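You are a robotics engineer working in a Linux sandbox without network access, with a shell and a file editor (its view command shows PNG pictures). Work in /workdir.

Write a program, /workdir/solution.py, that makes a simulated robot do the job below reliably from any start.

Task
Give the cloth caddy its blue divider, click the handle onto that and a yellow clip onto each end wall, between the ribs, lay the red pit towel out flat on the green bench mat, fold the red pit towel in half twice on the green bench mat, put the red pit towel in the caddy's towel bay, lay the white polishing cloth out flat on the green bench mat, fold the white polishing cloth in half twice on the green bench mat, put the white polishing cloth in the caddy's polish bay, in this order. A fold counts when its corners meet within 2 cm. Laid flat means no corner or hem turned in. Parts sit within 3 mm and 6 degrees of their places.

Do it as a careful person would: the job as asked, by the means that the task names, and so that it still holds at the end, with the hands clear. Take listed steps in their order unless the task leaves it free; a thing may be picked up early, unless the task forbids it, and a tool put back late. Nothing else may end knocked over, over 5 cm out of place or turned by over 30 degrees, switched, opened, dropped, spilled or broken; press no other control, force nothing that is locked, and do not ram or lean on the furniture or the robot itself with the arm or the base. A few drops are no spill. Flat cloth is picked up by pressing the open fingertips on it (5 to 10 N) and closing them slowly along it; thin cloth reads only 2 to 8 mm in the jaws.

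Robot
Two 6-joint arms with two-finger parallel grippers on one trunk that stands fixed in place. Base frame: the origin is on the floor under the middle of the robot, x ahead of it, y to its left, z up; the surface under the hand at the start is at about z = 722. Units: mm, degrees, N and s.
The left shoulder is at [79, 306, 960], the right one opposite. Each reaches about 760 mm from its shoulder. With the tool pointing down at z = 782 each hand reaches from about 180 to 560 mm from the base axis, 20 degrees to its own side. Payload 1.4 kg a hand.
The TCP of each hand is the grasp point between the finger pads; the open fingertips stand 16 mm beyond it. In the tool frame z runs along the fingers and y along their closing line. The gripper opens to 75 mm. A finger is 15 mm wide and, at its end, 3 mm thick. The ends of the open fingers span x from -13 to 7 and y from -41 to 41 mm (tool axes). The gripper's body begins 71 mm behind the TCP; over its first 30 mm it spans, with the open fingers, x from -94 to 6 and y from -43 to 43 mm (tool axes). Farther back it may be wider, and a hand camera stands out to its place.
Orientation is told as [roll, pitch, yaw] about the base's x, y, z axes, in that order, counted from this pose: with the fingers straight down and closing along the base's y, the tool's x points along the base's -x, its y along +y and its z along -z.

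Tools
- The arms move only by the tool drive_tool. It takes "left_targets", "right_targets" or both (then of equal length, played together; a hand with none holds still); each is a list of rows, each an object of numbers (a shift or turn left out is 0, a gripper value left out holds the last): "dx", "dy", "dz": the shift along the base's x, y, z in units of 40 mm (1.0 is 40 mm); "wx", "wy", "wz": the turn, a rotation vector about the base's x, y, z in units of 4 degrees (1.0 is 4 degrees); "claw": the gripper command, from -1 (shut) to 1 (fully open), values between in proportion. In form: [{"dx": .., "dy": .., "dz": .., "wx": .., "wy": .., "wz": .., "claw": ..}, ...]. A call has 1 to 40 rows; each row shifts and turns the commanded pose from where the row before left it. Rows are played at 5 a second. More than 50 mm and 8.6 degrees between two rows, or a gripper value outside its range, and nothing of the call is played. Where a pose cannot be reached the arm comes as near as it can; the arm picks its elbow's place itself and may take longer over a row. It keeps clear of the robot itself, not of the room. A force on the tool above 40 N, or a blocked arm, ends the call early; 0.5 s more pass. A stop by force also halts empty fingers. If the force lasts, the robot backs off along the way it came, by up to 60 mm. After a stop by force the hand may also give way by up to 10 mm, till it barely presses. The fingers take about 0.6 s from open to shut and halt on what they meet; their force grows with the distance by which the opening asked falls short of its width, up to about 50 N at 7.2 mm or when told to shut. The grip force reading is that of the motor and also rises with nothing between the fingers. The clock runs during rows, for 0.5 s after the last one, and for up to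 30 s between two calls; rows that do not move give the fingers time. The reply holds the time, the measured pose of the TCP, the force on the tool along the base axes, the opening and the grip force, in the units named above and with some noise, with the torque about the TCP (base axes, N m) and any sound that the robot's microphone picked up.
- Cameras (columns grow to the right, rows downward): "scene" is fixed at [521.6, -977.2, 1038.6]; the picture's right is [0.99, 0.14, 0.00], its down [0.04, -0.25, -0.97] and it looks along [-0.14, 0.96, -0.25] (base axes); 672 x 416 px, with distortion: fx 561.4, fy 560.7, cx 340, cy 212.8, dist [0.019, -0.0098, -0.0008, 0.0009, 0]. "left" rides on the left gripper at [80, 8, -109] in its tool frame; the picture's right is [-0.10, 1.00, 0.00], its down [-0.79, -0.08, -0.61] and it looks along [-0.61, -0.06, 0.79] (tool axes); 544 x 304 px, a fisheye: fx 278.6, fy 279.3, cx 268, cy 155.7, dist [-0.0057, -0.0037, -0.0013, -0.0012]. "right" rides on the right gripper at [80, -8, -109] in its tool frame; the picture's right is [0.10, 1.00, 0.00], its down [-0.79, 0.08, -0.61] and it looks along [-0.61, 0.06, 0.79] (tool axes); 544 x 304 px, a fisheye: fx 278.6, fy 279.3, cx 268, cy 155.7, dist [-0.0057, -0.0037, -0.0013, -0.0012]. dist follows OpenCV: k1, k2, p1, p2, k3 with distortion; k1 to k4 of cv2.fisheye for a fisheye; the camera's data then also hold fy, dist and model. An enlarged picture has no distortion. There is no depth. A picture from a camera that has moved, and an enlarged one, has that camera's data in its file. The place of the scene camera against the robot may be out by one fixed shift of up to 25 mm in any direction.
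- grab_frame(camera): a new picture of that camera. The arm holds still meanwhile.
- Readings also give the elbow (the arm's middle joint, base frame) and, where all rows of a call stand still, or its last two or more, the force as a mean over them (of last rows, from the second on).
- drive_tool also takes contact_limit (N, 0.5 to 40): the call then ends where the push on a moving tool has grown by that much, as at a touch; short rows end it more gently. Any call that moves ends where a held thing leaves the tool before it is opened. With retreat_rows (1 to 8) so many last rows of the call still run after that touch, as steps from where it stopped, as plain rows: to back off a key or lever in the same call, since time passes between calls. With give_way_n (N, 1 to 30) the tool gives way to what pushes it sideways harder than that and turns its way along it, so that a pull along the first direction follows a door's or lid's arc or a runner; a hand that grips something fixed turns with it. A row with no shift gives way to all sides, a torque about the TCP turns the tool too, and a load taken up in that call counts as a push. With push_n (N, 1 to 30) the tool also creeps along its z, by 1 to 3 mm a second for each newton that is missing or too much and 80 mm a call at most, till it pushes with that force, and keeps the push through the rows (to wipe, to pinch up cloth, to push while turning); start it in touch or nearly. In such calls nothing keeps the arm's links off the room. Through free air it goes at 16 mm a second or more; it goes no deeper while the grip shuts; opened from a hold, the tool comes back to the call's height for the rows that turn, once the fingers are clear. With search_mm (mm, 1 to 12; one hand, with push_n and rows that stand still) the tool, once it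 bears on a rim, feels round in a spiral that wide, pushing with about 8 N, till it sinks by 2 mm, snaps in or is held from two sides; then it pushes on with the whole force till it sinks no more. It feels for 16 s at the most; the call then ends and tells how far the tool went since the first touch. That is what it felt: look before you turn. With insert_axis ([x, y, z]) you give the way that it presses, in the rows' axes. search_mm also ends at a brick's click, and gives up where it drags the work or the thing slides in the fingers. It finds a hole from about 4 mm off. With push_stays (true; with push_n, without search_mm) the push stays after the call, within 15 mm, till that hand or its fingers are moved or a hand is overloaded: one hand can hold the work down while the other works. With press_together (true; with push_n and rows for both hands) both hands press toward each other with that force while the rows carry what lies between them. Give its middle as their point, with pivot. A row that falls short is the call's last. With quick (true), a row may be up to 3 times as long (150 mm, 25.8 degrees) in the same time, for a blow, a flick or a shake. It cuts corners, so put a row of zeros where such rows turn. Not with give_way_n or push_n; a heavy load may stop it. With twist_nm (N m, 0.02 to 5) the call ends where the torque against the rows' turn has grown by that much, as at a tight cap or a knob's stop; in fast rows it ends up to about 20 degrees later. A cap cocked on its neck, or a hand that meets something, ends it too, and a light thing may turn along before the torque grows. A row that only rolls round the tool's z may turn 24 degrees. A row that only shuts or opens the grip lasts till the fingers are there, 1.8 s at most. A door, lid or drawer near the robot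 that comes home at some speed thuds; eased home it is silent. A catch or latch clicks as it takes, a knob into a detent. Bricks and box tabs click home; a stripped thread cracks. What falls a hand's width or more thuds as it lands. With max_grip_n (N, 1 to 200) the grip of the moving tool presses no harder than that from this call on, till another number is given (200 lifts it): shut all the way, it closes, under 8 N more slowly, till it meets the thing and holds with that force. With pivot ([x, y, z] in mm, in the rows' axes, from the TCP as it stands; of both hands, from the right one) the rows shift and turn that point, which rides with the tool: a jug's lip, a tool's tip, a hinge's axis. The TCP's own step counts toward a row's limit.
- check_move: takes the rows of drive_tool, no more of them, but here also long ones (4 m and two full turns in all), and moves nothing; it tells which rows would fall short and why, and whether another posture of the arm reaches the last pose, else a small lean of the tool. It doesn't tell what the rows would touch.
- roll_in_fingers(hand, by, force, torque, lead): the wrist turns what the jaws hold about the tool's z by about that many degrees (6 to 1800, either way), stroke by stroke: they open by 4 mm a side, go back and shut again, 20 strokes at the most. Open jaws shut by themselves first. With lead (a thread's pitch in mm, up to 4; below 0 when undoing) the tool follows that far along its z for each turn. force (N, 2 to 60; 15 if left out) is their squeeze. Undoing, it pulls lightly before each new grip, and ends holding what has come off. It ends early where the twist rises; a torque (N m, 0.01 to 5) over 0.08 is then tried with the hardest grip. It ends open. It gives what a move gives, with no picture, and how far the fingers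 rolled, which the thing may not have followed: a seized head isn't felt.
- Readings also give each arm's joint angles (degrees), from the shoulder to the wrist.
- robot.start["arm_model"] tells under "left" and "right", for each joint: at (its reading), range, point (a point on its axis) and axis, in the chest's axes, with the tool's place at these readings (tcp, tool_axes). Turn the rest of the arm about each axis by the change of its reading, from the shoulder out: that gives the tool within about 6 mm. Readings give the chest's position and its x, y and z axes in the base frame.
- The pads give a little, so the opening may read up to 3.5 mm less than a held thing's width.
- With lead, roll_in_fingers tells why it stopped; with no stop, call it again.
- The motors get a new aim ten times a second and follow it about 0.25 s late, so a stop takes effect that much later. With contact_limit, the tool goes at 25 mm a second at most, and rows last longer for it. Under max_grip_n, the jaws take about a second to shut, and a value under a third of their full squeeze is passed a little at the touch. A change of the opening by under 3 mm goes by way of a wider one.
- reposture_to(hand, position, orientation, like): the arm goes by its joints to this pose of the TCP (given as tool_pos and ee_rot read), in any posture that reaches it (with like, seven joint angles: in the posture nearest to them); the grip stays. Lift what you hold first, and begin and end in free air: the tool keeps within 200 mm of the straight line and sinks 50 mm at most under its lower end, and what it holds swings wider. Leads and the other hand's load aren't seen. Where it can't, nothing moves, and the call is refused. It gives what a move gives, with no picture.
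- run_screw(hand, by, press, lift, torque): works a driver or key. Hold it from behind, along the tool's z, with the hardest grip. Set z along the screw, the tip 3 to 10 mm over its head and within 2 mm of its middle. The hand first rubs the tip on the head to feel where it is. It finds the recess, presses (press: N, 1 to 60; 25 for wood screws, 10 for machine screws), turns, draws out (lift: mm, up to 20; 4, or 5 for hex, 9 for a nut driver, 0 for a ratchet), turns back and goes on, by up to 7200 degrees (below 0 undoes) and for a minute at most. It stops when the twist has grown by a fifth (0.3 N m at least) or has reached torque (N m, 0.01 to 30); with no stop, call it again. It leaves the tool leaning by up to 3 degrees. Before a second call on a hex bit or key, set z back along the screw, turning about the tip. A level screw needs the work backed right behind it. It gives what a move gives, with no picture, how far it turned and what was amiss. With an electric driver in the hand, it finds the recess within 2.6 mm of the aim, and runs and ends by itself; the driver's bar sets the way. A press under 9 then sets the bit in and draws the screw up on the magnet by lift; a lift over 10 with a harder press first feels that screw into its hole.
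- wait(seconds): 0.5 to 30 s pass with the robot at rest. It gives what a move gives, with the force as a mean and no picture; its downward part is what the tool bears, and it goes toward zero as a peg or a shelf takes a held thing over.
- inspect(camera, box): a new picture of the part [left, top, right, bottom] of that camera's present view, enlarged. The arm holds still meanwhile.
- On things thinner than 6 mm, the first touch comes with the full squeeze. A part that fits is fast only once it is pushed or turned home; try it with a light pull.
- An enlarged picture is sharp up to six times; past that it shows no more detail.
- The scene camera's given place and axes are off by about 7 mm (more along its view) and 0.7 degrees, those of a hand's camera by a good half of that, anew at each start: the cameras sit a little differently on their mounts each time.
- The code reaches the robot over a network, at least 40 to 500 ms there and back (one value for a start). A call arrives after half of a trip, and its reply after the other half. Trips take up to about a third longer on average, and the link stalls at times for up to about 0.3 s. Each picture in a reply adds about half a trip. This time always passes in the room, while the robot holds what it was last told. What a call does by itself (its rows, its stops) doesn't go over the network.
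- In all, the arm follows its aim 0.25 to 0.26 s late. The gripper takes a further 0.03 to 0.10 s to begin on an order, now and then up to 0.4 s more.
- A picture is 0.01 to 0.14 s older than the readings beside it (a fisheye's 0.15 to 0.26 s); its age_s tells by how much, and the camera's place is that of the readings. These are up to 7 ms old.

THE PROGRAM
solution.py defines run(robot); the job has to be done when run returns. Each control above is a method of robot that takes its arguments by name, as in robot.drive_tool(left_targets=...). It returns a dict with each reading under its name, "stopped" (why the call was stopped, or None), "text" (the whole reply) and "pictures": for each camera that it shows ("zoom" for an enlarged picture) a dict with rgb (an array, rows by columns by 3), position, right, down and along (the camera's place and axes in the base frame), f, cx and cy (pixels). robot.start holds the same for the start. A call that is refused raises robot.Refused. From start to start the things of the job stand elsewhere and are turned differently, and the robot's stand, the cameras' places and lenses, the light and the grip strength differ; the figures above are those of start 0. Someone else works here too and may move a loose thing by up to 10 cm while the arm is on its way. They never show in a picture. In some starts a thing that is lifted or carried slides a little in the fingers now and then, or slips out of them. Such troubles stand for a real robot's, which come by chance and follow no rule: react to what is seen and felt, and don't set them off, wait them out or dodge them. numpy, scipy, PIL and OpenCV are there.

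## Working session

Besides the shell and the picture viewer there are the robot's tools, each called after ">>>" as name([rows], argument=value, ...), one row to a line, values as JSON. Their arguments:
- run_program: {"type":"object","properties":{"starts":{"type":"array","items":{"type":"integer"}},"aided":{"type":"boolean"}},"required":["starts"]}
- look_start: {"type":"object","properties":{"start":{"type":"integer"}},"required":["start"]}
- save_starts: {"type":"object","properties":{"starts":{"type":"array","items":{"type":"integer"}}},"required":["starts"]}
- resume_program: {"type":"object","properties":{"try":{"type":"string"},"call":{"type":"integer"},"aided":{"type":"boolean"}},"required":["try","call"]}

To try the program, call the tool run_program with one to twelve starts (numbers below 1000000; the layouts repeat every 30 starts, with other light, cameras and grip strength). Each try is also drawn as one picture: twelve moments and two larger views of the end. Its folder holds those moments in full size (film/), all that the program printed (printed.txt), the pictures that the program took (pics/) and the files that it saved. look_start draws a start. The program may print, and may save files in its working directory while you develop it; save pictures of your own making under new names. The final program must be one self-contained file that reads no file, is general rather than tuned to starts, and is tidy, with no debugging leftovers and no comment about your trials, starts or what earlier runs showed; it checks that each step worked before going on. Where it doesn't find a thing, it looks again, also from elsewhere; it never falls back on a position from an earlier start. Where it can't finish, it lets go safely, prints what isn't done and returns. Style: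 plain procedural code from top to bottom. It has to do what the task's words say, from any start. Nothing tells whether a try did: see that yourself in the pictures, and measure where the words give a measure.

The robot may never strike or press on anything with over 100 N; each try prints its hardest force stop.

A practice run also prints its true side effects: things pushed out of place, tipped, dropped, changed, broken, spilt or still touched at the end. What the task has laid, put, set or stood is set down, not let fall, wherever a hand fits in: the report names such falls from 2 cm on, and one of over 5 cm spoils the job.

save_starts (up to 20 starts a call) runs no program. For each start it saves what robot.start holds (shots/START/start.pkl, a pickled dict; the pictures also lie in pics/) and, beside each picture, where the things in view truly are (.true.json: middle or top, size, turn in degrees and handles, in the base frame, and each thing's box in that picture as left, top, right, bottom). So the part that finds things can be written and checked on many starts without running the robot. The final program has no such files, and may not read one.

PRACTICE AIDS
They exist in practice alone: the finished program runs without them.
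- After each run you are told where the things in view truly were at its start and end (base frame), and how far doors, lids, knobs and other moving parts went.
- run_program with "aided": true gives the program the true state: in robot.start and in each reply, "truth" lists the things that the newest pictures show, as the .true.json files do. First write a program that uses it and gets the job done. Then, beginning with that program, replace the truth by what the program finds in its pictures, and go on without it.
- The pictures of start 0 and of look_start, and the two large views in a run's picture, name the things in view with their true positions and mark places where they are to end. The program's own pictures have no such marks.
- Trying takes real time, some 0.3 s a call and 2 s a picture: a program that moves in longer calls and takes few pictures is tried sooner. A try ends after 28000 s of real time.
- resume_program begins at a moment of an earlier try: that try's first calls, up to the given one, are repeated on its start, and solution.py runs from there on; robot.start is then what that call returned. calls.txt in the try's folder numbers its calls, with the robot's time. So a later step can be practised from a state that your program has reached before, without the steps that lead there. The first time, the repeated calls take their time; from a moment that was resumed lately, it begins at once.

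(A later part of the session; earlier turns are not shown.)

```bash
cd /workdir; cat src/b_vision.py
```

```text
# ---------------------------------------------------------------- pictures

WIDE, AHEAD, BELOW, FINGERS = [60, 0, 484, 200], [90, 0, 454, 200], [90, 0, 454, 60], [170, 60, 370, 260]
MAT_TOP, FLOOR, RIM = TABLE + 2, TABLE + 4, TABLE + 44
MAT, CADDY, LABEL = np.array([320.0, 330.0, 2.0]), np.array([358.0, 178.0, 43.6]), np.array([42.0, 120.0, 0.0])


def finger_points(gap, side, margin=0.0):
    """Points on one finger, in the tool frame."""
    points = []
    for z in np.r_[16 + margin, 12:-36:-4, -45, -57, -66]:
        thickness = np.interp(-z, [-16, 13, 57], [3, 6, 24])
        for x in np.linspace(7 + margin, -6 - margin - (16 - z), 6):
            points += [[x, side * (gap / 2 + y), z] for y in (-margin, thickness / 2, thickness + margin)]
    return np.array(points)


def box_corners(size, centre=(0, 0, 0)):
    return np.array([[x, y, z] for x in (-0.5, 0.5) for y in (-0.5, 0.5) for z in (-0.5, 0.5)]) * size + centre


def project(view, points):
    seen = local(view['camera'], points)
    return seen[..., :2] / np.maximum(seen[..., 2:], 1) * view['f'] + view['centre']


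def cover(view, points):
    """The pixels that a convex body covers."""
    mask = np.zeros(view['rgb'].shape[:2], np.uint8)
    cv2.fillConvexPoly(mask, cv2.convexHull(np.clip(project(view, points), -9999, 9999).round().astype(np.int32)), 1)
    return mask > 0


def camera_mount(hand, errors):
    return S['mount'][hand][0] + errors[6:9], turn(errors[9:12]) @ S['mount'][hand][1]


def camera_pose(view, errors):
    return compose(true_pose(view['hand'], view['read'], errors), camera_mount(view['hand'], errors))


def picture_pose(picture):
    u, _, v = np.linalg.svd(np.column_stack([picture['right'], picture['down'], picture['along']]))
    return np.array(picture['position'], float), u @ v


def look(hand, box=AHEAD):
    """Takes an undistorted picture with a hand's camera."""
    if S['queue'][hand]:
        pause(hand, 1)
    play()
    picture = S['robot'].inspect(camera=hand, box=box)['pictures']['zoom']
    view = {'hand': hand, 'rgb': np.asarray(picture['rgb'], np.float32), 'f': picture['f'],
            'centre': np.array([picture['cx'], picture['cy']]) - 0.4,
            'read': compose(picture_pose(picture), invert(S['mount'][hand]))}
    view['camera'] = camera_pose(view, errors_of(hand))
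    view['tool'] = true_pose(hand, view['read'], errors_of(hand))
    view['hidden'] = cover(view, place(view['tool'], box_corners([100, 130, 40], [-42, 0, -82])))
    for side in (-1, 1):
        view['hidden'] |= cover(view, place(view['tool'], finger_points(opening(hand), side, 1.2)))
    return view


def blanked(view, boxes):
    """A copy of a view in which what some boxes cover counts as hidden."""
    hidden = view['hidden'].copy()
    for pose, size in boxes:
        corners = place(pose, box_corners(size + 3))
        if local(view['camera'], corners)[:, 2].min() > 10:
            hidden |= cover(view, corners)
    return dict(view, hidden=hidden)


def paler(hue, among):
    """Above zero where a hue is much weaker than in the pixels that show it clearly."""
    clear = hue[among & (hue > 0.26)]
    return (np.median(clear) if len(clear) > 500 else 0.45) - 0.2 - hue


def tint(view, name):
    """A picture that is above zero on things of one colour, with NaN where the hand is in the way."""
    red, green, blue = view['rgb'].transpose(2, 0, 1)
    light = (red + green + blue) / 3 + 10
    around = cv2.blur(light, (61, 61))
    value = {'green': lambda: np.minimum(green - red - 0.15 * light, green - blue) / around,
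             'not green': lambda: np.minimum(0.2 - (green - red) / light, 0.2),
             'grey': lambda: 1.5 * (0.12 * light - green + blue) / around,
             'dark': lambda: 0.6 - 0.8 * light / around,
             'black': lambda: np.log(60 / light),
             'wood': lambda: np.minimum(red - green, green - blue - 0.18 * light) / around,
             'yellow': lambda: np.minimum(np.minimum(green - 0.4 * red - 0.6 * blue - 0.27 * light, 2 * red - 1.7 * green) / light, 0.2),
             'blue': lambda: np.minimum(np.minimum(green - red - 0.4 * light, 2 * blue - 1.9 * green) / light, 0.25),
             'red': lambda: (red - 1.5 * green + 0.5 * blue - 0.3 * light) / around,
             'white': lambda: np.min([paler((green - red) / light, green > blue), paler((red - blue) / light, green > 0.7 * red), light / 70 - 1], 0)}[name]()
    value[view['hidden']] = np.nan
    return value


def sample(image, pixels):
    pixels = pixels.astype(np.float32)
    return cv2.remap(image, pixels[..., 0], pixels[..., 1], cv2.INTER_LINEAR, borderValue=(np.nan,) * 3)


def ground(centre, radius, step):
    """A level square grid of points; rows run along y and columns along x."""
    x, y = np.meshgrid(*[np.arange(-radius, radius + step / 2, step)] * 2)
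    return np.dstack([x, y, 0 * x]) + centre


def find_rectangle(evidence, grid, size, border):
    """The pose of the rectangle that best holds positive evidence with negative evidence around it, and its score."""
    step = grid[0, 1, 0] - grid[0, 0, 0]
    patch = ground(np.zeros(3), step * int((length(size[:2]) / 2 + border) / step + 1), step)
    evidence = np.nan_to_num(evidence).astype(np.float32)
    best = None, -1.0
    for angle in np.arange(-90, 90, 3 if size[0] > 100 else 6):
        beyond = (np.abs(patch @ yaw(angle))[..., :2] - size[:2] / 2).max(axis=2)
        inside, ring = beyond < 0, (beyond >= 0) & (beyond < border)
        score = cv2.filter2D(evidence, -1, np.float32(0.6 * inside / inside.sum() - 0.4 * ring / ring.sum()), borderType=cv2.BORDER_CONSTANT)
        _, top, _, (column, row) = cv2.minMaxLoc(score)
        if top > best[1]:
            best = (grid[row, column], yaw(angle)), top
    return best


def box_edges(size, centre, margin, spacing, top_only=False):
    """Points along a box's edges: for each its place and the normals of the two faces that meet there."""
    axes, edges = np.eye(3), []
    for along, first, second in ((1, 0, 2), (0, 1, 2)) + (() if top_only else ((2, 0, 1),)):
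        half = size[along] / 2 - margin
        for one in (-axes[first], axes[first]):
            for other in ((UP,) if top_only else (-axes[second], axes[second])):
                for offset in np.linspace(-half, half, int(2 * half / spacing) + 1):
                    edges.append([centre + (one + other) * size / 2 + offset * axes[along], one, other])
    return np.array(edges)


def placed_edges(pose, edges):
    edges = edges @ pose[1].T
    edges[:, 0] += pose[0]
    return edges


def find_edges(view, image, edges, span, outermost=False):
    """Looks across each edge for the steepest outward fall of the image. Gives which were found, where, and the normals."""
    pixels = project(view, edges[:, 0])
    normals = unit(project(view, edges[:, 0] + np.cross(edges[:, 1], edges[:, 2])) - pixels)[:, ::-1] * [1, -1]
    normals *= np.sign(((project(view, edges[:, 0] + edges[:, 1]) - pixels) * normals).sum(1))[:, None]
    offsets = np.arange(-span - 2, span + 2.1, 0.5)
    profile = sample(image, pixels[:, None] + normals[:, None] * offsets[:, None])
    fall = np.nan_to_num(profile[:, :-4] - profile[:, 4:])
    border = np.nancumsum(np.clip(10 * profile, -0.5, 1), axis=1).argmax(1)
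    if outermost:
        fall[np.abs(offsets[2:-2] - offsets[border, None]) > 4] = 0
    peak, each = fall[:, 1:-1].argmax(1) + 1, np.arange(len(edges))
    before, top, after = fall[each, peak - 1], fall[each, peak], fall[each, peak + 1]
    offset = offsets[peak + 2] + 0.25 * (before - after) / np.minimum(before - 2 * top + after, -1e-9)
    found = (top > 0.17) & (before > 0) & (after > 0) & (top >= before) & (top >= after)
    return found, pixels + normals * offset[:, None], normals


def misfit(view, points, pixels, normals):
    """How far points project from pixels along the normals, and the gradient of that by the points' places."""
    seen = local(view['camera'], points)
    slope = np.c_[normals, -(normals * seen[:, :2]).sum(1) / seen[:, 2]] * view['f'] / seen[:, 2:]
    return ((project(view, points) - pixels) * normals).sum(1), slope @ view['camera'][1].T


def by_motion(points, gradient, pivot):
    """The gradient by a shift and a turn of all points about a pivot."""
    return np.c_[gradient, np.radians(np.cross(points - pivot, gradient))]


def weights(residual, scale):
    return 0.2 / (1 + (residual / scale) ** 2) ** 2 / scale ** 2


def narrowing(span):
    return [(width, 0.45 * width - 0.75) for width in (45, 32, 20, 12, 7, 4, 3) if width <= span]


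# ---------------------------------------------------------------- the mat, the caddy and the arms' errors

def frame(name, calibration=None):
    """The pose of the mat's or the caddy's middle, at floor level."""
    x, y, angle = (S['calibration'] if calibration is None else calibration)[SLOT[name]]
    return np.array([x, y, 0.0]), yaw(angle)


def set_frame(name, pose):
    slot = SLOT[name]
    S['calibration'][slot] = pose[0][0], pose[0][1], bearing(pose[1][:, 0])
    S['covariance'][slot, :] = S['covariance'][:, slot] = 0
    S['covariance'][slot, slot] = np.diag([400.0, 400.0, 25.0])


def fitted_parts():
    """The boxes (pose, size) of what has been put on or into the caddy."""
    return [(compose(frame('caddy'), pose), size) for pose, size in S['fitted']]


def loosen(name, distance):
    """Allows for the mat or the caddy having moved by about a distance."""
    S['covariance'][SLOT[name], SLOT[name]] += np.diag([distance, distance, distance / 3]) ** 2


LANDMARKS = [('mat', 'green', box_edges(MAT, (TABLE + 1) * UP, 15, 6, True)),
             ('caddy', 'grey', box_edges(CADDY, (TABLE + CADDY[2] / 2) * UP, 12, 6, True)),
             ('caddy', 'dark', np.vstack([box_edges(LABEL, np.array([x, 0, FLOOR + 0.6]), 3, 3, True) for x in (-69, 109)]))]


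def sight_crossing(view, points, z):
    """Where the lines of sight to the points pass a height."""
    sight = view['camera'][0] - points
    return points + sight * (z - points[..., 2:]) / sight[..., 2:]


def over_caddy(view, points, z, margin):
    return (np.abs(local(frame('caddy'), sight_crossing(view, points, z))[..., :2]) < CADDY[:2] / 2 + margin).all(-1)


def in_sight(view, colour, edges):
    if colour == 'green':
        return ~(over_caddy(view, edges[:, 0], RIM, 6) | over_caddy(view, edges[:, 0], RIM - 20, 6))
    if colour == 'grey':
        return ((view['camera'][0] - edges[:, 0]) * edges[:, 1]).sum(1) < -10
    return over_caddy(view, edges[:, 0], RIM, -9)


def motion_between(first, second):
    return np.r_[second[0] - first[0], turn_vector(second[1] @ first[1].T)]


def view_spread(view):
    """The covariance of the camera's shift and turn that the play in the joints leaves open."""
    hand = view['hand']
    cameras = [compose(forward(hand, inverse(hand, view['read']) + step), S['mount'][hand]) for step in np.eye(7, 6, -1) * RATTLE]
    motions = np.array([motion_between(cameras[0], camera) for camera in cameras[1:]])
    return motions.T @ motions + np.diag([0.3] * 3 + [0.08] * 3) ** 2


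def locate(view, span=12, names=('caddy', 'mat'), least=0.5):
    """Fits the calibration to the edges of the mat, the caddy and its labels.

    Tells whether at least a share of the first named one's edges fit; if not, nothing is changed."""
    slot, count = SLOT[view['hand']], len(S['calibration'])
    prior = np.r_[S['calibration'], np.zeros(6)]  # the last six: what this one view is off by besides
    certainty = np.linalg.inv(block_diag(S['covariance'], view_spread(view)))
    camera = camera_pose(view, prior[slot])
    moves = np.c_[np.zeros((6, count)), np.eye(6)]
    for index, step in enumerate(np.eye(21) * 0.01):
        moves[:, slot.start + index] = motion_between(camera, camera_pose(view, prior[slot] + step)) / 0.01
    held = [(compose(view['tool'], invert(carry['grip'])), carry['size']) for hand, carry in S['held'].items() if hand == view['hand']]
    free = blanked(view, fitted_parts() + held)
    landmarks = [(name, colour, edges, tint(free, colour)) for name, colour, edges in LANDMARKS if name in names]
    state, first_guess = prior.copy(), camera
    view['camera'] = camera
    for width, scale in narrowing(span):
        matches, shown = [], dict.fromkeys(names, 8)
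        for name, colour, edges, image in landmarks:
            placed = placed_edges(frame(name, state), edges)
            visible = in_sight(view, colour, placed) & np.isfinite(sample(image, project(view, placed[:, :1]))[:, 0])
            found, pixels, normals = find_edges(view, image, placed, width, colour == 'dark' and width > 4)
            found &= visible
            matches.append((name, edges[found, 0], pixels[found], normals[found]))
            shown[name] += visible.sum()
        for _ in range(3):
            normal, pull, fitting = certainty.copy(), certainty @ (state - prior), dict.fromkeys(names, 8)
            for name, points, pixels, normals in matches:
                points = place(frame(name, state), points)
                residual, gradient = misfit(view, points, pixels, normals)
                jacobian = -by_motion(points, gradient, view['camera'][0]) @ moves
                jacobian[:, SLOT[name]] = by_motion(points, gradient, frame(name, state)[0])[:, [0, 1, 5]]
                weighted = jacobian.T * weights(residual, scale)
                normal, pull = normal + weighted @ jacobian, pull + weighted @ residual
                fitting[name] += (np.abs(residual) < 1.2).sum()
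            state -= np.linalg.solve(normal, pull)
            camera = camera_pose(view, state[slot])
            view['camera'] = camera[0] + state[-6:-3], turn(state[-3:]) @ camera[1]
    fits = fitting[names[0]] >= least * shown[names[0]]
    note('locate', {name: fitting[name] / shown[name] for name in names}, (state - prior)[42:48])
    if fits:
        S['calibration'], S['covariance'] = state[:count], np.linalg.inv(normal)[:count, :count]
    else:
        view['camera'] = first_guess
    view['tool'] = compose(view['camera'], invert(camera_mount(view['hand'], errors_of(view['hand']))))
    return fits


def fingertip_pixel(view, near):
    """The topmost point of the dark finger that reaches up to about a pixel, or None."""
    left, top = np.maximum(near.astype(int) - 70, 0)
    window = cv2.GaussianBlur(view['rgb'], (0, 0), 0.8)[top:top + 170, left:left + 140]
    vividness = window.max(2) - window.min(2) + 0.2 * window[..., 1]
    _, labels, stats, _ = cv2.connectedComponentsWithStats(np.uint8(vividness < np.percentile(vividness, [2, 65]).mean()))
    if len(stats) < 2:
        return None
    rows, columns = np.nonzero(labels == 1 + stats[1:, cv2.CC_STAT_AREA].argmax())
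    return np.array([left + columns[rows < rows.min() + 4].mean(), top + rows.min() - 0.5]) if rows.min() > 1 else None


def measure_fingertips(hand):
    """Fixes the camera's place on the hand from where the open fingertips show against the mat."""
    for x, y, height in ((-40, 50, 230), (-70, 90, 200), (0, 60, 200)):
        travel(hand, sight_pose(hand, place(frame('mat'), [x, y, MAT_TOP]), height, slant=0.58), 75)
        view, slot = look(hand, FINGERS), SLOT[hand]
        ends = [[6.6, side * (opening(hand) / 2 + 0.8), 15.7] for side in (-1, 1)]
        shown = np.array([project(dict(view, camera=camera_mount(hand, errors_of(hand) + step)), ends) for step in np.eye(22, 21, -1) * 0.01])
        seen = [fingertip_pixel(view, pixel) for pixel in shown[0]]
        if any(pixel is None for pixel in seen):
            continue
        surprise, jacobian = (seen - shown[0]).ravel(), np.zeros((4, len(S['calibration'])))
        jacobian[:, slot] = (shown[1:] - shown[0]).reshape(21, 4).T / 0.01
        weight = np.linalg.inv(jacobian @ S['covariance'] @ jacobian.T + np.eye(4) * 0.5)
        note('fingertips', surprise, surprise @ weight @ surprise)
        if surprise @ weight @ surprise < 40:
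            gain = S['covariance'] @ jacobian.T @ weight
            S['calibration'], S['covariance'] = S['calibration'] + gain @ surprise, S['covariance'] - gain @ jacobian @ S['covariance']
            return
    raise RuntimeError(f'the {hand} fingertips do not show against the mat')


def find_landmark(name, views):
    """Finds the mat or the caddy in views from high above the bench."""
    size, colour = (MAT, 'green') if name == 'mat' else (CADDY, 'grey')
    grid = ground(np.array([480, 0, TABLE + size[2]]), 520, 5)
    evidence = sum(np.nan_to_num(np.sign(sample(tint(view, colour), project(view, grid)))) for view in views)
    wood = np.any([sample(tint(view, 'wood'), project(view, grid)) > 0 for view in views], axis=0)
    bench = np.zeros(wood.shape, np.uint8)
    if wood.any():
        cv2.fillConvexPoly(bench, cv2.convexHull(cv2.findNonZero(np.uint8(wood))), 1)
    pose, score = find_rectangle(np.sign(evidence) * bench, grid, size, 20)
    if score > 0.5:
        set_frame(name, (pose[0], yaw(wrap(bearing(pose[1][:, 0]), 90 if name == 'mat' else 180))))
    return score > 0.5


def park(hand):
    travel(hand, reach(hand, np.array([270.0, 330.0 * SIDE[hand], 930.0])))


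def change_to(hand):
    """Takes the other hand out of this one's way."""
    park('left' if hand == 'right' else 'right')
    play()


def sight_pose(hand, point, height, spin=0, least_tilt=0, slant=0.2):
    """A pose whose camera, at a height over a point, sees it at a slant to the fingers' direction (the tips are at 0.58)."""
    poses = []
    for tilt in range(least_tilt, 62, 2):
        rotation = yaw(outward(hand, point)) @ turn([0, -tilt, 0]) @ yaw(spin) @ DOWN
        sight = rotation @ [-slant, 0, 1]
        poses.append((point + sight * height / min(sight[2], -0.3) - rotation @ S['mount'][hand][0], rotation))
        if reserve(hand, poses[-1]) > 4:
            return poses[-1]
    return max(poses, key=lambda pose: reserve(hand, pose))


def calibrate_on(hand, name, stances, refind):
    """Looks at the mat or the caddy in each stance (height, spin, tilt), until the model fits what the camera sees."""
    fitted = 0
    for stance in stances + [(340, 25, 0), (340, -25, 0)]:
        travel(hand, sight_pose(hand, at_height(frame(name)[0], TABLE), *stance))
        view = look(hand, WIDE)
        if refind and not fitted and not find_landmark(name, [view]):
            continue
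        if locate(view, 45, (name,), 0.6):
            fitted += 1
        if fitted == len(stances):
            return
    raise RuntimeError(f'the {name} does not show as expected')


def caddy_in_place(view):
    """Fits the caddy in a view. If it is not about where it was, finds it anew from above and says so."""
    loosen('caddy', 1)
    if locate(view, 12, least=0.7):
        return True
    loosen('caddy', 4)
    if locate(view, 32, least=0.55) or locate(view, 12, least=0.35):
        return True
    calibrate_on(view['hand'], 'caddy', [(340, 0, 0)], True)
    return False


def survey():
    """Finds the mat and the caddy, and calibrates both arms and cameras on them."""
    views = []
    for x, y, tilt in ((370, 170, 9), (330, 260, 3), (430, 120, 27)):
        plan_together({hand: reach(hand, np.array([x, y * SIDE[hand], 1030.0]), tilt) for hand in SIDE}, claw=75)
        views += [look(hand, WIDE) for hand in SIDE]
        if find_landmark('mat', views) and find_landmark('caddy', views):
            break
    else:
        raise RuntimeError('the mat and the caddy were not both found')
    park('left')
    measure_fingertips('right')
    calibrate_on('right', 'mat', [(340, 0, 0), (340, 70, 0), (340, -70, 0), (200, 0, 36)], True)
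    change_to('left')
    measure_fingertips('left')
    calibrate_on('left', 'mat', [(340, 0, 0)], False)
    calibrate_on('left', 'caddy', [(340, 0, 0), (340, -70, 0), (340, 70, 0), (190, 20, 40)], True)
```

```bash
cd /workdir; cat src/c_parts.py
```

```text
# ---------------------------------------------------------------- finding the parts

SIZE = {'divider': np.array([171.0, 4.0, 62.0]), 'handle': np.array([82.0, 20.0, 20.0]), 'clip': np.array([36.0, 11.0, 18.0])}
COLOUR = {'divider': 'blue', 'handle': 'black', 'clip': 'yellow'}
PLATE, TAB = np.array([171.0, 4.0, 40.0]), np.array([70.0, 4.0, 22.0])
BAY = {'polish': -89.0, 'towel': 89.0}


def part_edges(name):
    """A part's edges, drawn in a little for their rounding."""
    if name != 'divider':
        return box_edges(SIZE[name] - 0.55, np.zeros(3), 2.5, 2)
    plate, tab = box_edges(PLATE - 0.55, -11 * UP, 2, 3), box_edges(TAB - 0.55, 20 * UP, 2, 2)
    free = np.abs(plate[:, 0, 0]) > np.where(plate[:, 0, 2] > 0, 40, 66)
    return np.vstack([plate[free], tab[tab[:, 0, 2] > 12]])


def fit_part(views, name, pose, spread, span, axes=np.eye(3), pivot=None, colour=None):
    """Fits a part's pose to its outline. Spread: how far it may shift along and turn about the given axes.

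    Gives the pose and the share of the outline in view that fits."""
    edges, images = part_edges(name), [tint(view, colour or COLOUR[name]) for view in views]
    basis = np.kron(np.eye(2), axes) * spread
    pivot = pose[0] if pivot is None else pivot
    state, fitted, share = np.zeros(7), pose, 0.0  # the seventh: by how much the whole outline looks wider
    for width, scale in narrowing(span):
        matches, outline_count = [], 0
        for view, image in zip(views, images):
            placed = placed_edges(fitted, edges)
            facing = ((view['camera'][0] - placed[:, :1]) * placed[:, 1:]).sum(2) > 0
            outline = (facing[:, 0] != facing[:, 1]) & np.isfinite(sample(image, project(view, placed[:, :1]))[:, 0])
            found, pixels, normals = find_edges(view, image, placed, width)
            matches.append((view, edges[found & outline, 0], pixels[found & outline], normals[found & outline]))
            outline_count += outline.sum()
        for _ in range(3):
            normal, pull, fitting = np.eye(7), state.copy(), 0
            for view, points, pixels, normals in matches:
                residual, gradient = misfit(view, place(fitted, points), pixels, normals)
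                jacobian = np.c_[by_motion(place(fitted, points), gradient, pivot) @ basis, 0.15 * length(gradient)]
                residual += jacobian[:, 6] * state[6]
                weighted = jacobian.T * weights(residual, 2 * scale) * 4
                normal, pull = normal + weighted @ jacobian, pull + weighted @ residual
                fitting += (np.abs(residual) < 2).sum()
            state -= np.linalg.solve(normal, pull)
            motion = basis @ state[:6]
            fitted = pivot + motion[:3] + turn(motion[3:]) @ (pose[0] - pivot), turn(motion[3:]) @ pose[1]
            share = fitting / max(outline_count, 20)
    note_part(views, name, fitted, share)
    return fitted, share


def part_evidence(view, name, grid):
    """How much each point of a grid looks like a part, from -1 to 1."""
    pixels = project(view, grid)
    if name != 'handle':
        return np.sign(sample(tint(view, COLOUR[name]), pixels))
    light = sample(np.where(view['hidden'], np.nan, view['rgb'].mean(2)), pixels)
    around = cv2.morphologyEx(np.nan_to_num(light), cv2.MORPH_CLOSE, np.ones((35, 35)))
    evidence = np.clip((0.65 - light / (np.minimum(around, np.percentile(np.nan_to_num(light), 80)) + 1)) * 6, -1, 1)
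    floor = local(frame('caddy'), sight_crossing(view, grid, FLOOR))
    on_label = (np.abs(np.abs(floor[..., 0] - 20) - 89) < LABEL[0] / 2 + 1) & (np.abs(floor[..., 1]) < LABEL[1] / 2 + 1)
    on_wall = over_caddy(view, grid, RIM, 0) != over_caddy(view, grid, FLOOR, -8)
    evidence[on_label | on_wall] = np.minimum(evidence[on_label | on_wall], 0.3)
    evidence[(sample(tint(view, 'grey'), pixels) < -0.1) | (sample(tint(view, 'not green'), pixels) < -0.1)] = -1
    return evidence


def spot_part(views, name, centre, radius, known):
    """Looks for an upright part around a point on the surface that it stands on. Gives its pose, or None."""
    size = SIZE[name]
    grid = ground(centre + size[2] / 2 * UP, radius, 1.5 if radius < 120 else 3)
    layers = []
    for view in views:
        layers.append(np.nan_to_num(part_evidence(view, name, grid)))
        for other, other_size in known:
            layers[-1][sample(np.float32(cover(view, place(other, box_corners(other_size + 1)))), project(view, grid)) > 0.5] = -0.3
    pose, score = find_rectangle((np.mean(layers, 0) + np.max(layers, 0)) / 2, grid, size + [0, 16 * (name == 'divider'), 0], 8)
    note('spot', name, score)
    if score < 0.38:
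        return None
    pose, share = fit_part(views, name, pose, np.array([8, 8, 0.5, 0.05, 0.05, 8]), 20 if name == 'divider' else 7)
    return pose if share > 0.45 else None


def find_parts(hand, name):
    """Finds the loose parts of one kind. Gives their poses, and the boxes of all loose parts seen near them."""
    polish, towel = (place(frame('caddy'), [BAY[bay], 0, FLOOR]) for bay in ('polish', 'towel'))
    mat = at_height(frame('mat')[0], MAT_TOP)
    places = [(polish, 90, (0, 60)), (polish, 90, (-60, 30)), (mat + [0, 90, 0], 170, (0,)), (towel, 90, (0, 40)), (polish, 200, (0, 60))]
    if name == 'divider':
        places = [(at_height(mat, FLOOR) + [x, y, 0], 200, (0,)) for x, y in ((160, 50), (160, -100), (0, 0), (160, 220))]
    for centre, radius, spins in places:
        views = []
        for spin in spins:
            travel(hand, sight_pose(hand, centre, 170 + 0.7 * radius, spin, 30 * (name == 'divider'), 0.15 + 0.005 * abs(spin)), 75)
            views.append(look(hand))
            caddy_in_place(views[-1])
        views = [blanked(view, fitted_parts()) for view in views]
        boxes = []
        for kind in ('divider',) if name == 'divider' else ('clip', 'clip', 'handle')[:2 + (name == 'handle')]:
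            pose = spot_part(views, kind, centre, radius, boxes + fitted_parts())
            boxes += [(pose, SIZE[kind])] if pose else []
        if any(size is SIZE[name] for _, size in boxes):
            return [pose for pose, size in boxes if size is SIZE[name]], boxes
    raise RuntimeError(f'no loose {name} was found standing upright')


# ---------------------------------------------------------------- choosing a grip

def grips(name):
    """The ways to hold a part: a cost, the tool's pose in the part's frame, and the width between the jaws."""
    if name == 'divider':
        options = [(abs(tilt - 36) / 10, [0, 0, 22], 90, tilt, [1, 0, 8], TAB[0]) for tilt in range(24, 52, 3)]
    else:
        options = [(abs(tilt) / 10 + abs(shift) / 5, [shift, 0, 4], 0, tilt, [1, 0, 8], SIZE[name][1])
                   for tilt in range(-16, 33, 8) for shift in np.arange(-2, 3) * SIZE[name][0] / 8]
    if name == 'clip':
        options += [(2 + abs(tilt) / 10 + depth / 8, [0, 0, 9], 90, tilt, [2.5, 0, TIP[2] - depth], SIZE[name][0])
                    for tilt in [*range(-24, 32, 8), *range(32, 56, 2)] for depth in ((6, 11, 16) if tilt > 40 else (6,))]
    for cost, point, heading, tilt, pad, width in options:
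        rotation = aim(UP, heading, tilt)[1]
        yield cost, (point - rotation @ pad, rotation), width


def hand_points(hand, gap):
    body = np.array([[x, y, -71] for x in np.linspace(-94, 6, 11) for y in np.linspace(-43, 43, 9)])
    camera = place(S['mount'][hand], box_corners([24] * 3, [0, 0, -15]))
    stalk = camera.mean(0) + [[-x, 0, 4] for x in range(0, 90, 6)]
    return np.vstack([finger_points(gap, -1), finger_points(gap, 1), body, camera, (camera[::2] + camera[1::2]) / 2, stalk])


def caddy_walls():
    boxes = [(centre, size) for side in (-1, 1) for centre, size in
             (([0, 90 * side], [368, 8]), ([180 * side, 0], [8, 188]), ([0, 80 * side], [12, 12]))]
    return [(compose(frame('caddy'), (np.r_[centre, TABLE], np.eye(3))), np.r_[size, 2 * (RIM - TABLE)]) for centre, size in boxes]


def clearance(points, boxes):
    room = points[:, 2].min() - TABLE + 2
    for pose, size in boxes:
        beyond = np.abs(local(pose, points)) - size / 2
        room = min(room, (length(np.maximum(beyond, 0)) + np.minimum(beyond.max(1), 0)).min())
    return room


def awkwardness(hand, pose, points, boxes):
    """A cost that grows as a pose nears the limits of the arm or brings the hand close to something."""
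    spare = min(reserve(hand, pose), reserve(hand, raised(pose, 35)) + 5)
    if spare < -5:
        return np.inf
    room = clearance(place(pose, points), boxes)
    if room >= 0 and pose[0][0] < 380:
        room = min(room, *(trunk_room(balls_at(hand, raised(pose, height))) for height in (0, 45)))
    return np.inf if room < 0 else max(0, 16 - spare) ** 2 / 50 + max(0, 9 - room) ** 2 / 5


def either_way(pose):
    return [pose, (pose[0], pose[1] @ yaw(180))]


def choose_carry(hand, name, source, target, loose, seat):
    """The best way for a hand to take a part from one pose to another."""
    best, shapes = {'cost': np.inf}, {}
    around = caddy_walls() + fitted_parts() + [box for box in loose if box[0] is not source]
    for cost, grip, width in grips(name):
        gap = min(75, width + 15)
        if gap not in shapes:
            shapes[gap] = hand_points(hand, gap)
        body = shapes[gap] if grip[1][2, 2] < -0.8 or name == 'divider' else np.vstack([shapes[gap], np.linspace(TIP, S['mount'][hand][0], 20)[2:]])
        carry = {'hand': hand, 'name': name, 'size': SIZE[name], 'grip': grip, 'width': width, 'gap': gap, 'cost': cost}
        for key, pose, boxes in (('target', target, fitted_parts() if seat else around), ('source', source, around)):
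            if carry['cost'] < best['cost']:
                costs = [awkwardness(hand, compose(way, grip), body, boxes) for way in either_way(pose)]
                carry.update({key: either_way(pose)[np.argmin(costs)], 'cost': carry['cost'] + min(costs)})
        if carry['cost'] < best['cost']:
            best = carry
    return best


def choose_carries(hand, name, sources, seat, loose, direct=True):
    """The carries that bring one of the parts to its seat: one, or two with a change of grip on the mat."""
    options = [(0 if direct else np.inf, [choose_carry(hand, name, source, seat, loose, True)]) for source in sources]
    if name != 'divider' and min(extra + carries[0]['cost'] for extra, carries in options) > 12:
        spots = [(at_height(frame('mat')[0], MAT_TOP + SIZE[name][2] / 2) + [x, y, 0], yaw(angle))
                 for x in (-90, -20, 50, 110) for y in (120, 60, 0) for angle in range(0, 180, 20)]
        onward = [choose_carry(hand, name, spot, seat, loose, True) for spot in spots if all(length(spot[0] - box[0][0]) > 65 for box in loose)]
        options += [(2 + 3 * (helper != hand), [choose_carry(helper, name, source, last['source'], loose, False), last])
                    for last in sorted(onward, key=lambda carry: carry['cost'])[:24] if last['cost'] < np.inf
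                    for helper in SIDE for source in sources]
    costs = [extra + sum(carry['cost'] for carry in carries) for extra, carries in options]
    if min(costs) == np.inf:
        raise RuntimeError(f'the {name} stands where it cannot be gripped')
    note_carries(options[np.argmin(costs)][1])
    return options[np.argmin(costs)][1]


# ---------------------------------------------------------------- fitting the parts

ENTRY = {'divider': 40.0, 'handle': 10.0, 'clip': 14.0}  # how far above its seat a part first meets the caddy or the divider
SEARCH = [(0, 0), (0, 0), (-1.8, -1), (1.8, 1), (0, 0), (-1.8, 1.8), (1.8, -1.8), (-3.3, -1.5), (3.3, 1.5), (0, -2.5), (0, 2.5)]


def seat_of(name, end=0):
    height = {'divider': FLOOR + 31, 'handle': FLOOR + 62, 'clip': RIM - 5}[name]
    return compose(frame('caddy'), (np.array([177.5 * end, 0, height]), yaw(90)))


def as_felt(view, pose):
    """Corrects a pose found in a view by what the arm's model is off by there."""
    return compose(true_pose(view['hand'], view['read'], errors_of(view['hand'])), compose(invert(view['tool']), pose))


def holds(carry):
    return -4.5 < opening(carry['hand']) - carry['width'] < 1.5


def let_go(hand, gap):
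    """Opens the hand where it stands and draws it back."""
    relax(hand)
    plan(hand, claw=opening(hand), rows=1)
    plan(hand, claw=gap, rows=2)
    pause(hand, 2)
    back = raised((place(goal(hand), [0, 0, -10]), goal(hand)[1]), 5)
    plan(hand, back, step=8)
    plan(hand, raised(back, 30), step=15)
    if not play():
        plan(hand, raised(back, 30), gap, step=12)
        play()
    S['held'].pop(hand, None)
    loosen('caddy', 2)


def pick(carry):
    """Grips a part and lifts it. Tells whether the hand has it."""
    hand, name = carry['hand'], carry['name']
    depth = SIZE[name][2] / 2 - place(carry['grip'], [7, 0, TIP[2]])[2]
    change_to(hand)
    travel(hand, raised(compose(source, carry['grip']), depth + 26), carry['gap'])
    for glance in range(4):
        view = look(hand)
        locate(view)
        source, share = fit_part([blanked(view, fitted_parts())], name, carry['source'], np.array([1.5, 1.5, 0.3, 0.1, 0.1, 3]), 12)
        if share < (0.25 if name == 'handle' else 0.4):
            if not glance:
                return False
            break
        pose = as_felt(view, compose(source, carry['grip']))
        if not glance:
            hover(hand, raised(pose, depth), 9)
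        if line_up(hand, raised(pose, depth), tolerance=1.0 if name == 'divider' else 1.7) and glance:
            break
    note_truth('before grip', name, compose(invert(frame('caddy')), source), tips(hand) - place(pose, TIP))
    dip(hand, max(2, tips(hand)[2] - place(pose, TIP)[2] - depth + 2), 2)
    plan(hand, pose, step=5)
    arrived = play() and tool(hand)[0][2] - pose[0][2] < min(4.5, depth - 2)
    note('at grip', tips(hand) - place(pose, TIP), S['reply'][hand + '_wrist_force'])
    if arrived:
        plan(hand, claw=carry['width'] - 3, rows=4)
        plan(hand, claw=0, rows=1)
        pause(hand, 1)
        play()
    note('closed', opening(hand))
    if not arrived or not holds(carry):
        let_go(hand, carry['gap'])
        return False
    S['held'][hand] = carry
    carry['grip'] = place(carry['grip'], local(pose, tool(hand)[0]) * [1, 0, 1]), carry['grip'][1]
    plan(hand, raised(pose, 20), step=6)
    plan(hand, raised(pose, 90 if name == 'divider' else 55), step=20)
    play()
    return still_holds(carry)


def still_holds(carry):
    if not holds(carry):
        S['held'].pop(carry['hand'], None)
    return holds(carry)


def lower(hand, pose, force=0.0):
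    """Goes down to a pose in short stages for as long as the hand follows. Gives the height that is left."""
    left = tool(hand)[0][2] - pose[0][2]
    for _ in range(8):
        before = left
        plan(hand, raised(pose, max(-1, left - 10)), rows=4, push=-force * UP)
        play()
        left = tool(hand)[0][2] - pose[0][2]
        note('lower', force, tool(hand)[0] - pose[0], S['reply'][hand + '_wrist_force'])
        if left < 1.5 or before - left < 3:
            break
    return left


def measure_hold(carry, view, colour=None):
    """Finds how the part sits in the fingers. Tells whether it shows there."""
    pose, share = fit_part([view], carry['name'], compose(view['tool'], invert(carry['grip'])), np.array([2, 1, 2, 1.5, 4, 1.5]),
                           32, view['tool'][1], place(view['tool'], [0, 0, 8]), colour)
    if share > 0.45:
        carry['grip'] = compose(invert(pose), view['tool'])
    return share > 0.45


def set_down(carry):
    hand = carry['hand']
    travel(hand, raised(compose(carry['target'], carry['grip']), 20))
    measure_hold(carry, look(hand, FINGERS), 'not green' if carry['name'] == 'handle' else None)
    plan(hand, raised(compose(carry['target'], carry['grip']), -1), step=4)
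    play()
    let_go(hand, carry['gap'])


def engaged(carry, pose):
    """Whether the held part has entered its seat, rather than resting on it or passing beside it."""
    off = local(compose(pose, invert(carry['grip'])), compose(tool(carry['hand']), invert(carry['grip']))[0])
    return off[2] < ENTRY[carry['name']] - 4 and abs(off[1]) < 4.5


def line_up_over(carry, seat):
    """Lines the held part up over a seat by sight. Gives the tool's pose for the seat, or None if the caddy had moved away."""
    hand, entry = carry['hand'], ENTRY[carry['name']]
    for glance in range(5):
        view = look(hand, WIDE)
        if not caddy_in_place(view):
            return None
        pose = as_felt(view, compose(compose(frame('caddy'), seat), carry['grip']))
        if not glance:
            hover(hand, raised(pose, entry), 7)
        if line_up(hand, raised(pose, entry), local(carry['grip'], -carry['size'][2] / 2 * UP)) and glance:
            break
    return pose


def insert(carry):
    """Puts the held part into its seat and lets go of it. Tells whether it got that far."""
    hand, name, entry = carry['hand'], carry['name'], ENTRY[carry['name']]
    seat, snaps = compose(invert(frame('caddy')), carry['target']), S['snaps']
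    for index, offset in enumerate(SEARCH):
        if name == 'handle' and index % 4 == 0:  # it is too glossy to be measured against the caddy
            travel(hand, sight_pose(hand, place(frame('mat'), [-50, 60, MAT_TOP]), 200, slant=0.5))
            measure_hold(carry, look(hand, FINGERS), 'not green')
        travel(hand, raised(compose(compose(frame('caddy'), seat), carry['grip']), entry + 16), height=CLEAR + 25 * (name == 'divider'))
        if name != 'handle':
            measure_hold(carry, look(hand, AHEAD if name == 'divider' else FINGERS))
        pose = line_up_over(carry, shifted(seat, np.r_[offset, 0]))
        if not still_holds(carry):
            return False
        if not pose:
            continue
        note_truth('above', name, seat, tips(hand) - place(pose, TIP) + np.r_[offset, 0])
        dip(hand, tool(hand)[0][2] - pose[0][2] - entry + 6, 4)
        play()
        note_truth('dipped', name, seat, tips(hand) - place(pose, TIP) + np.r_[offset, 0])
        left = lower(hand, pose)
        for force in (5,) if name == 'divider' else (7, 13):
            if engaged(carry, pose) and S['snaps'] == snaps:
                left = lower(hand, pose, force)
                note_truth('pushed', name, seat, tips(hand) - place(pose, TIP))
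        if S['snaps'] > snaps or engaged(carry, pose) and left < 12:
            let_go(hand, carry['gap'])
            note_truth('released', name, seat, 0)
            return True
        relax(hand)
        plan(hand, raised(tool(hand), entry + 14 - left), step=8)
        play()
        loosen('caddy', 2)
    raise RuntimeError(f'the {name} does not go into its place')


def press_home(hand, name, part, force):
    """Presses on a part's top with the shut fingers."""
    top = part[0] + SIZE[name][2] / 2 * UP
    poses = [aim(top, heading, tilt) for tilt in range(0, 58, 3) for heading in outward(hand, top) + np.array([0, -15, 15, 30])]
    shape = hand_points(hand, 0)
    pose = min(poses, key=lambda pose: awkwardness(hand, pose, shape, fitted_parts() if name == 'clip' else []) + 10 * pose[1][2, 2])
    touch = np.array([np.interp(-pose[1][2, 0], [0, 0.2], [1, 6]), 0, TIP[2]])
    pose = top - pose[1] @ touch, pose[1]
    travel(hand, raised(pose, 20), 0)
    hover(hand, pose, 8)
    line_up(hand, pose, touch, 1.2)
    dip(hand, tool(hand)[0][2] - pose[0][2] + 2, 3)
    plan(hand, rows=4, push=-force * UP)
    play()
    note('press', tool(hand)[0] - pose[0], S['reply'][hand + '_wrist_force'])
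    plan(hand, rows=2, push=np.zeros(3))
    plan(hand, raised(pose, 40), step=15)
    play()
    loosen('caddy', 2)


def inspect_seat(name, end):
    """Looks at a part's seat from two sides. Gives the part's pose there, or None if it doesn't show."""
    views = []
    change_to('left')
    for spin in (-60, 20):
        travel('left', sight_pose('left', seat_of(name, end)[0], 200, spin, 10), 75)
        views.append(look('left'))
        caddy_in_place(views[-1])
    fits = [fit_part(views, name, raised(seat_of(name, end), lift), np.array([1.5, 1.5, 5, 2, 2, 1]), 7) for lift in (0, 6)]
    pose, share = max(fits, key=lambda fit: fit[1])
    return pose if share > 0.35 else None


def made_fast(name, end, snaps):
    """Makes sure that an inserted part is home: by its snap, or else by sight and by pressing on it."""
    for force in (10, 16, 22, 0):
        if S['snaps'] > snaps:
            return True
        pose = inspect_seat(name, end)
        if not pose:
            return False
        home = length(pose[0] - seat_of(name, end)[0]) < 2.5 and pose[1][2, 2] > np.cos(np.radians(1.5 if name == 'divider' else 5))
        if home and (name == 'divider' or not force):
            return True
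        if force:
            press_home('left', name, pose, force)
            note_truth('pressed', name, compose(invert(frame('caddy')), seat_of(name, end)), 0)
    return length(pose[0] - seat_of(name, end)[0]) < 4


def clear_way():
    """Moves the loose parts that the divider would land on to the mat."""
    for _ in range(6):
        change_to('left')
        _, loose = find_parts('left', 'handle')
        spans = [local(frame('caddy'), place(pose, box_corners(size)))[:, 0] for pose, size in loose]
        blocking = [box for box, span in zip(loose, spans) if span.min() < 11 and span.max() > -11]
        if not blocking:
            return
        name = 'clip' if blocking[0][1] is SIZE['clip'] else 'handle'
        carry = choose_carries('left', name, [blocking[0][0]], seat_of(name, name == 'clip'), loose, False)[0]
        if pick(carry):
            set_down(carry)
    raise RuntimeError("a loose part stays in the divider's way")


def mount(hand, name, end=0):
    """Finds a loose part and fits it to the caddy."""
    for _ in range(5):
        change_to(hand)
        sources, loose = find_parts(hand, name)
        carries = choose_carries(hand, name, sources, seat_of(name, end), loose)
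        if len(carries) == 2:
            if not pick(carries[0]):
                continue
            set_down(carries[0])
        snaps = S['snaps']
        if pick(carries[-1]) and insert(carries[-1]) and made_fast(name, end, snaps):
            seat = compose(invert(frame('caddy')), seat_of(name, end))
            S['fitted'] += [(raised(seat, -11), PLATE), (raised(seat, 20), TAB)] if name == 'divider' else [(seat, SIZE[name])]
            return
    raise RuntimeError(f'the {name} could not be picked up and fitted')
```

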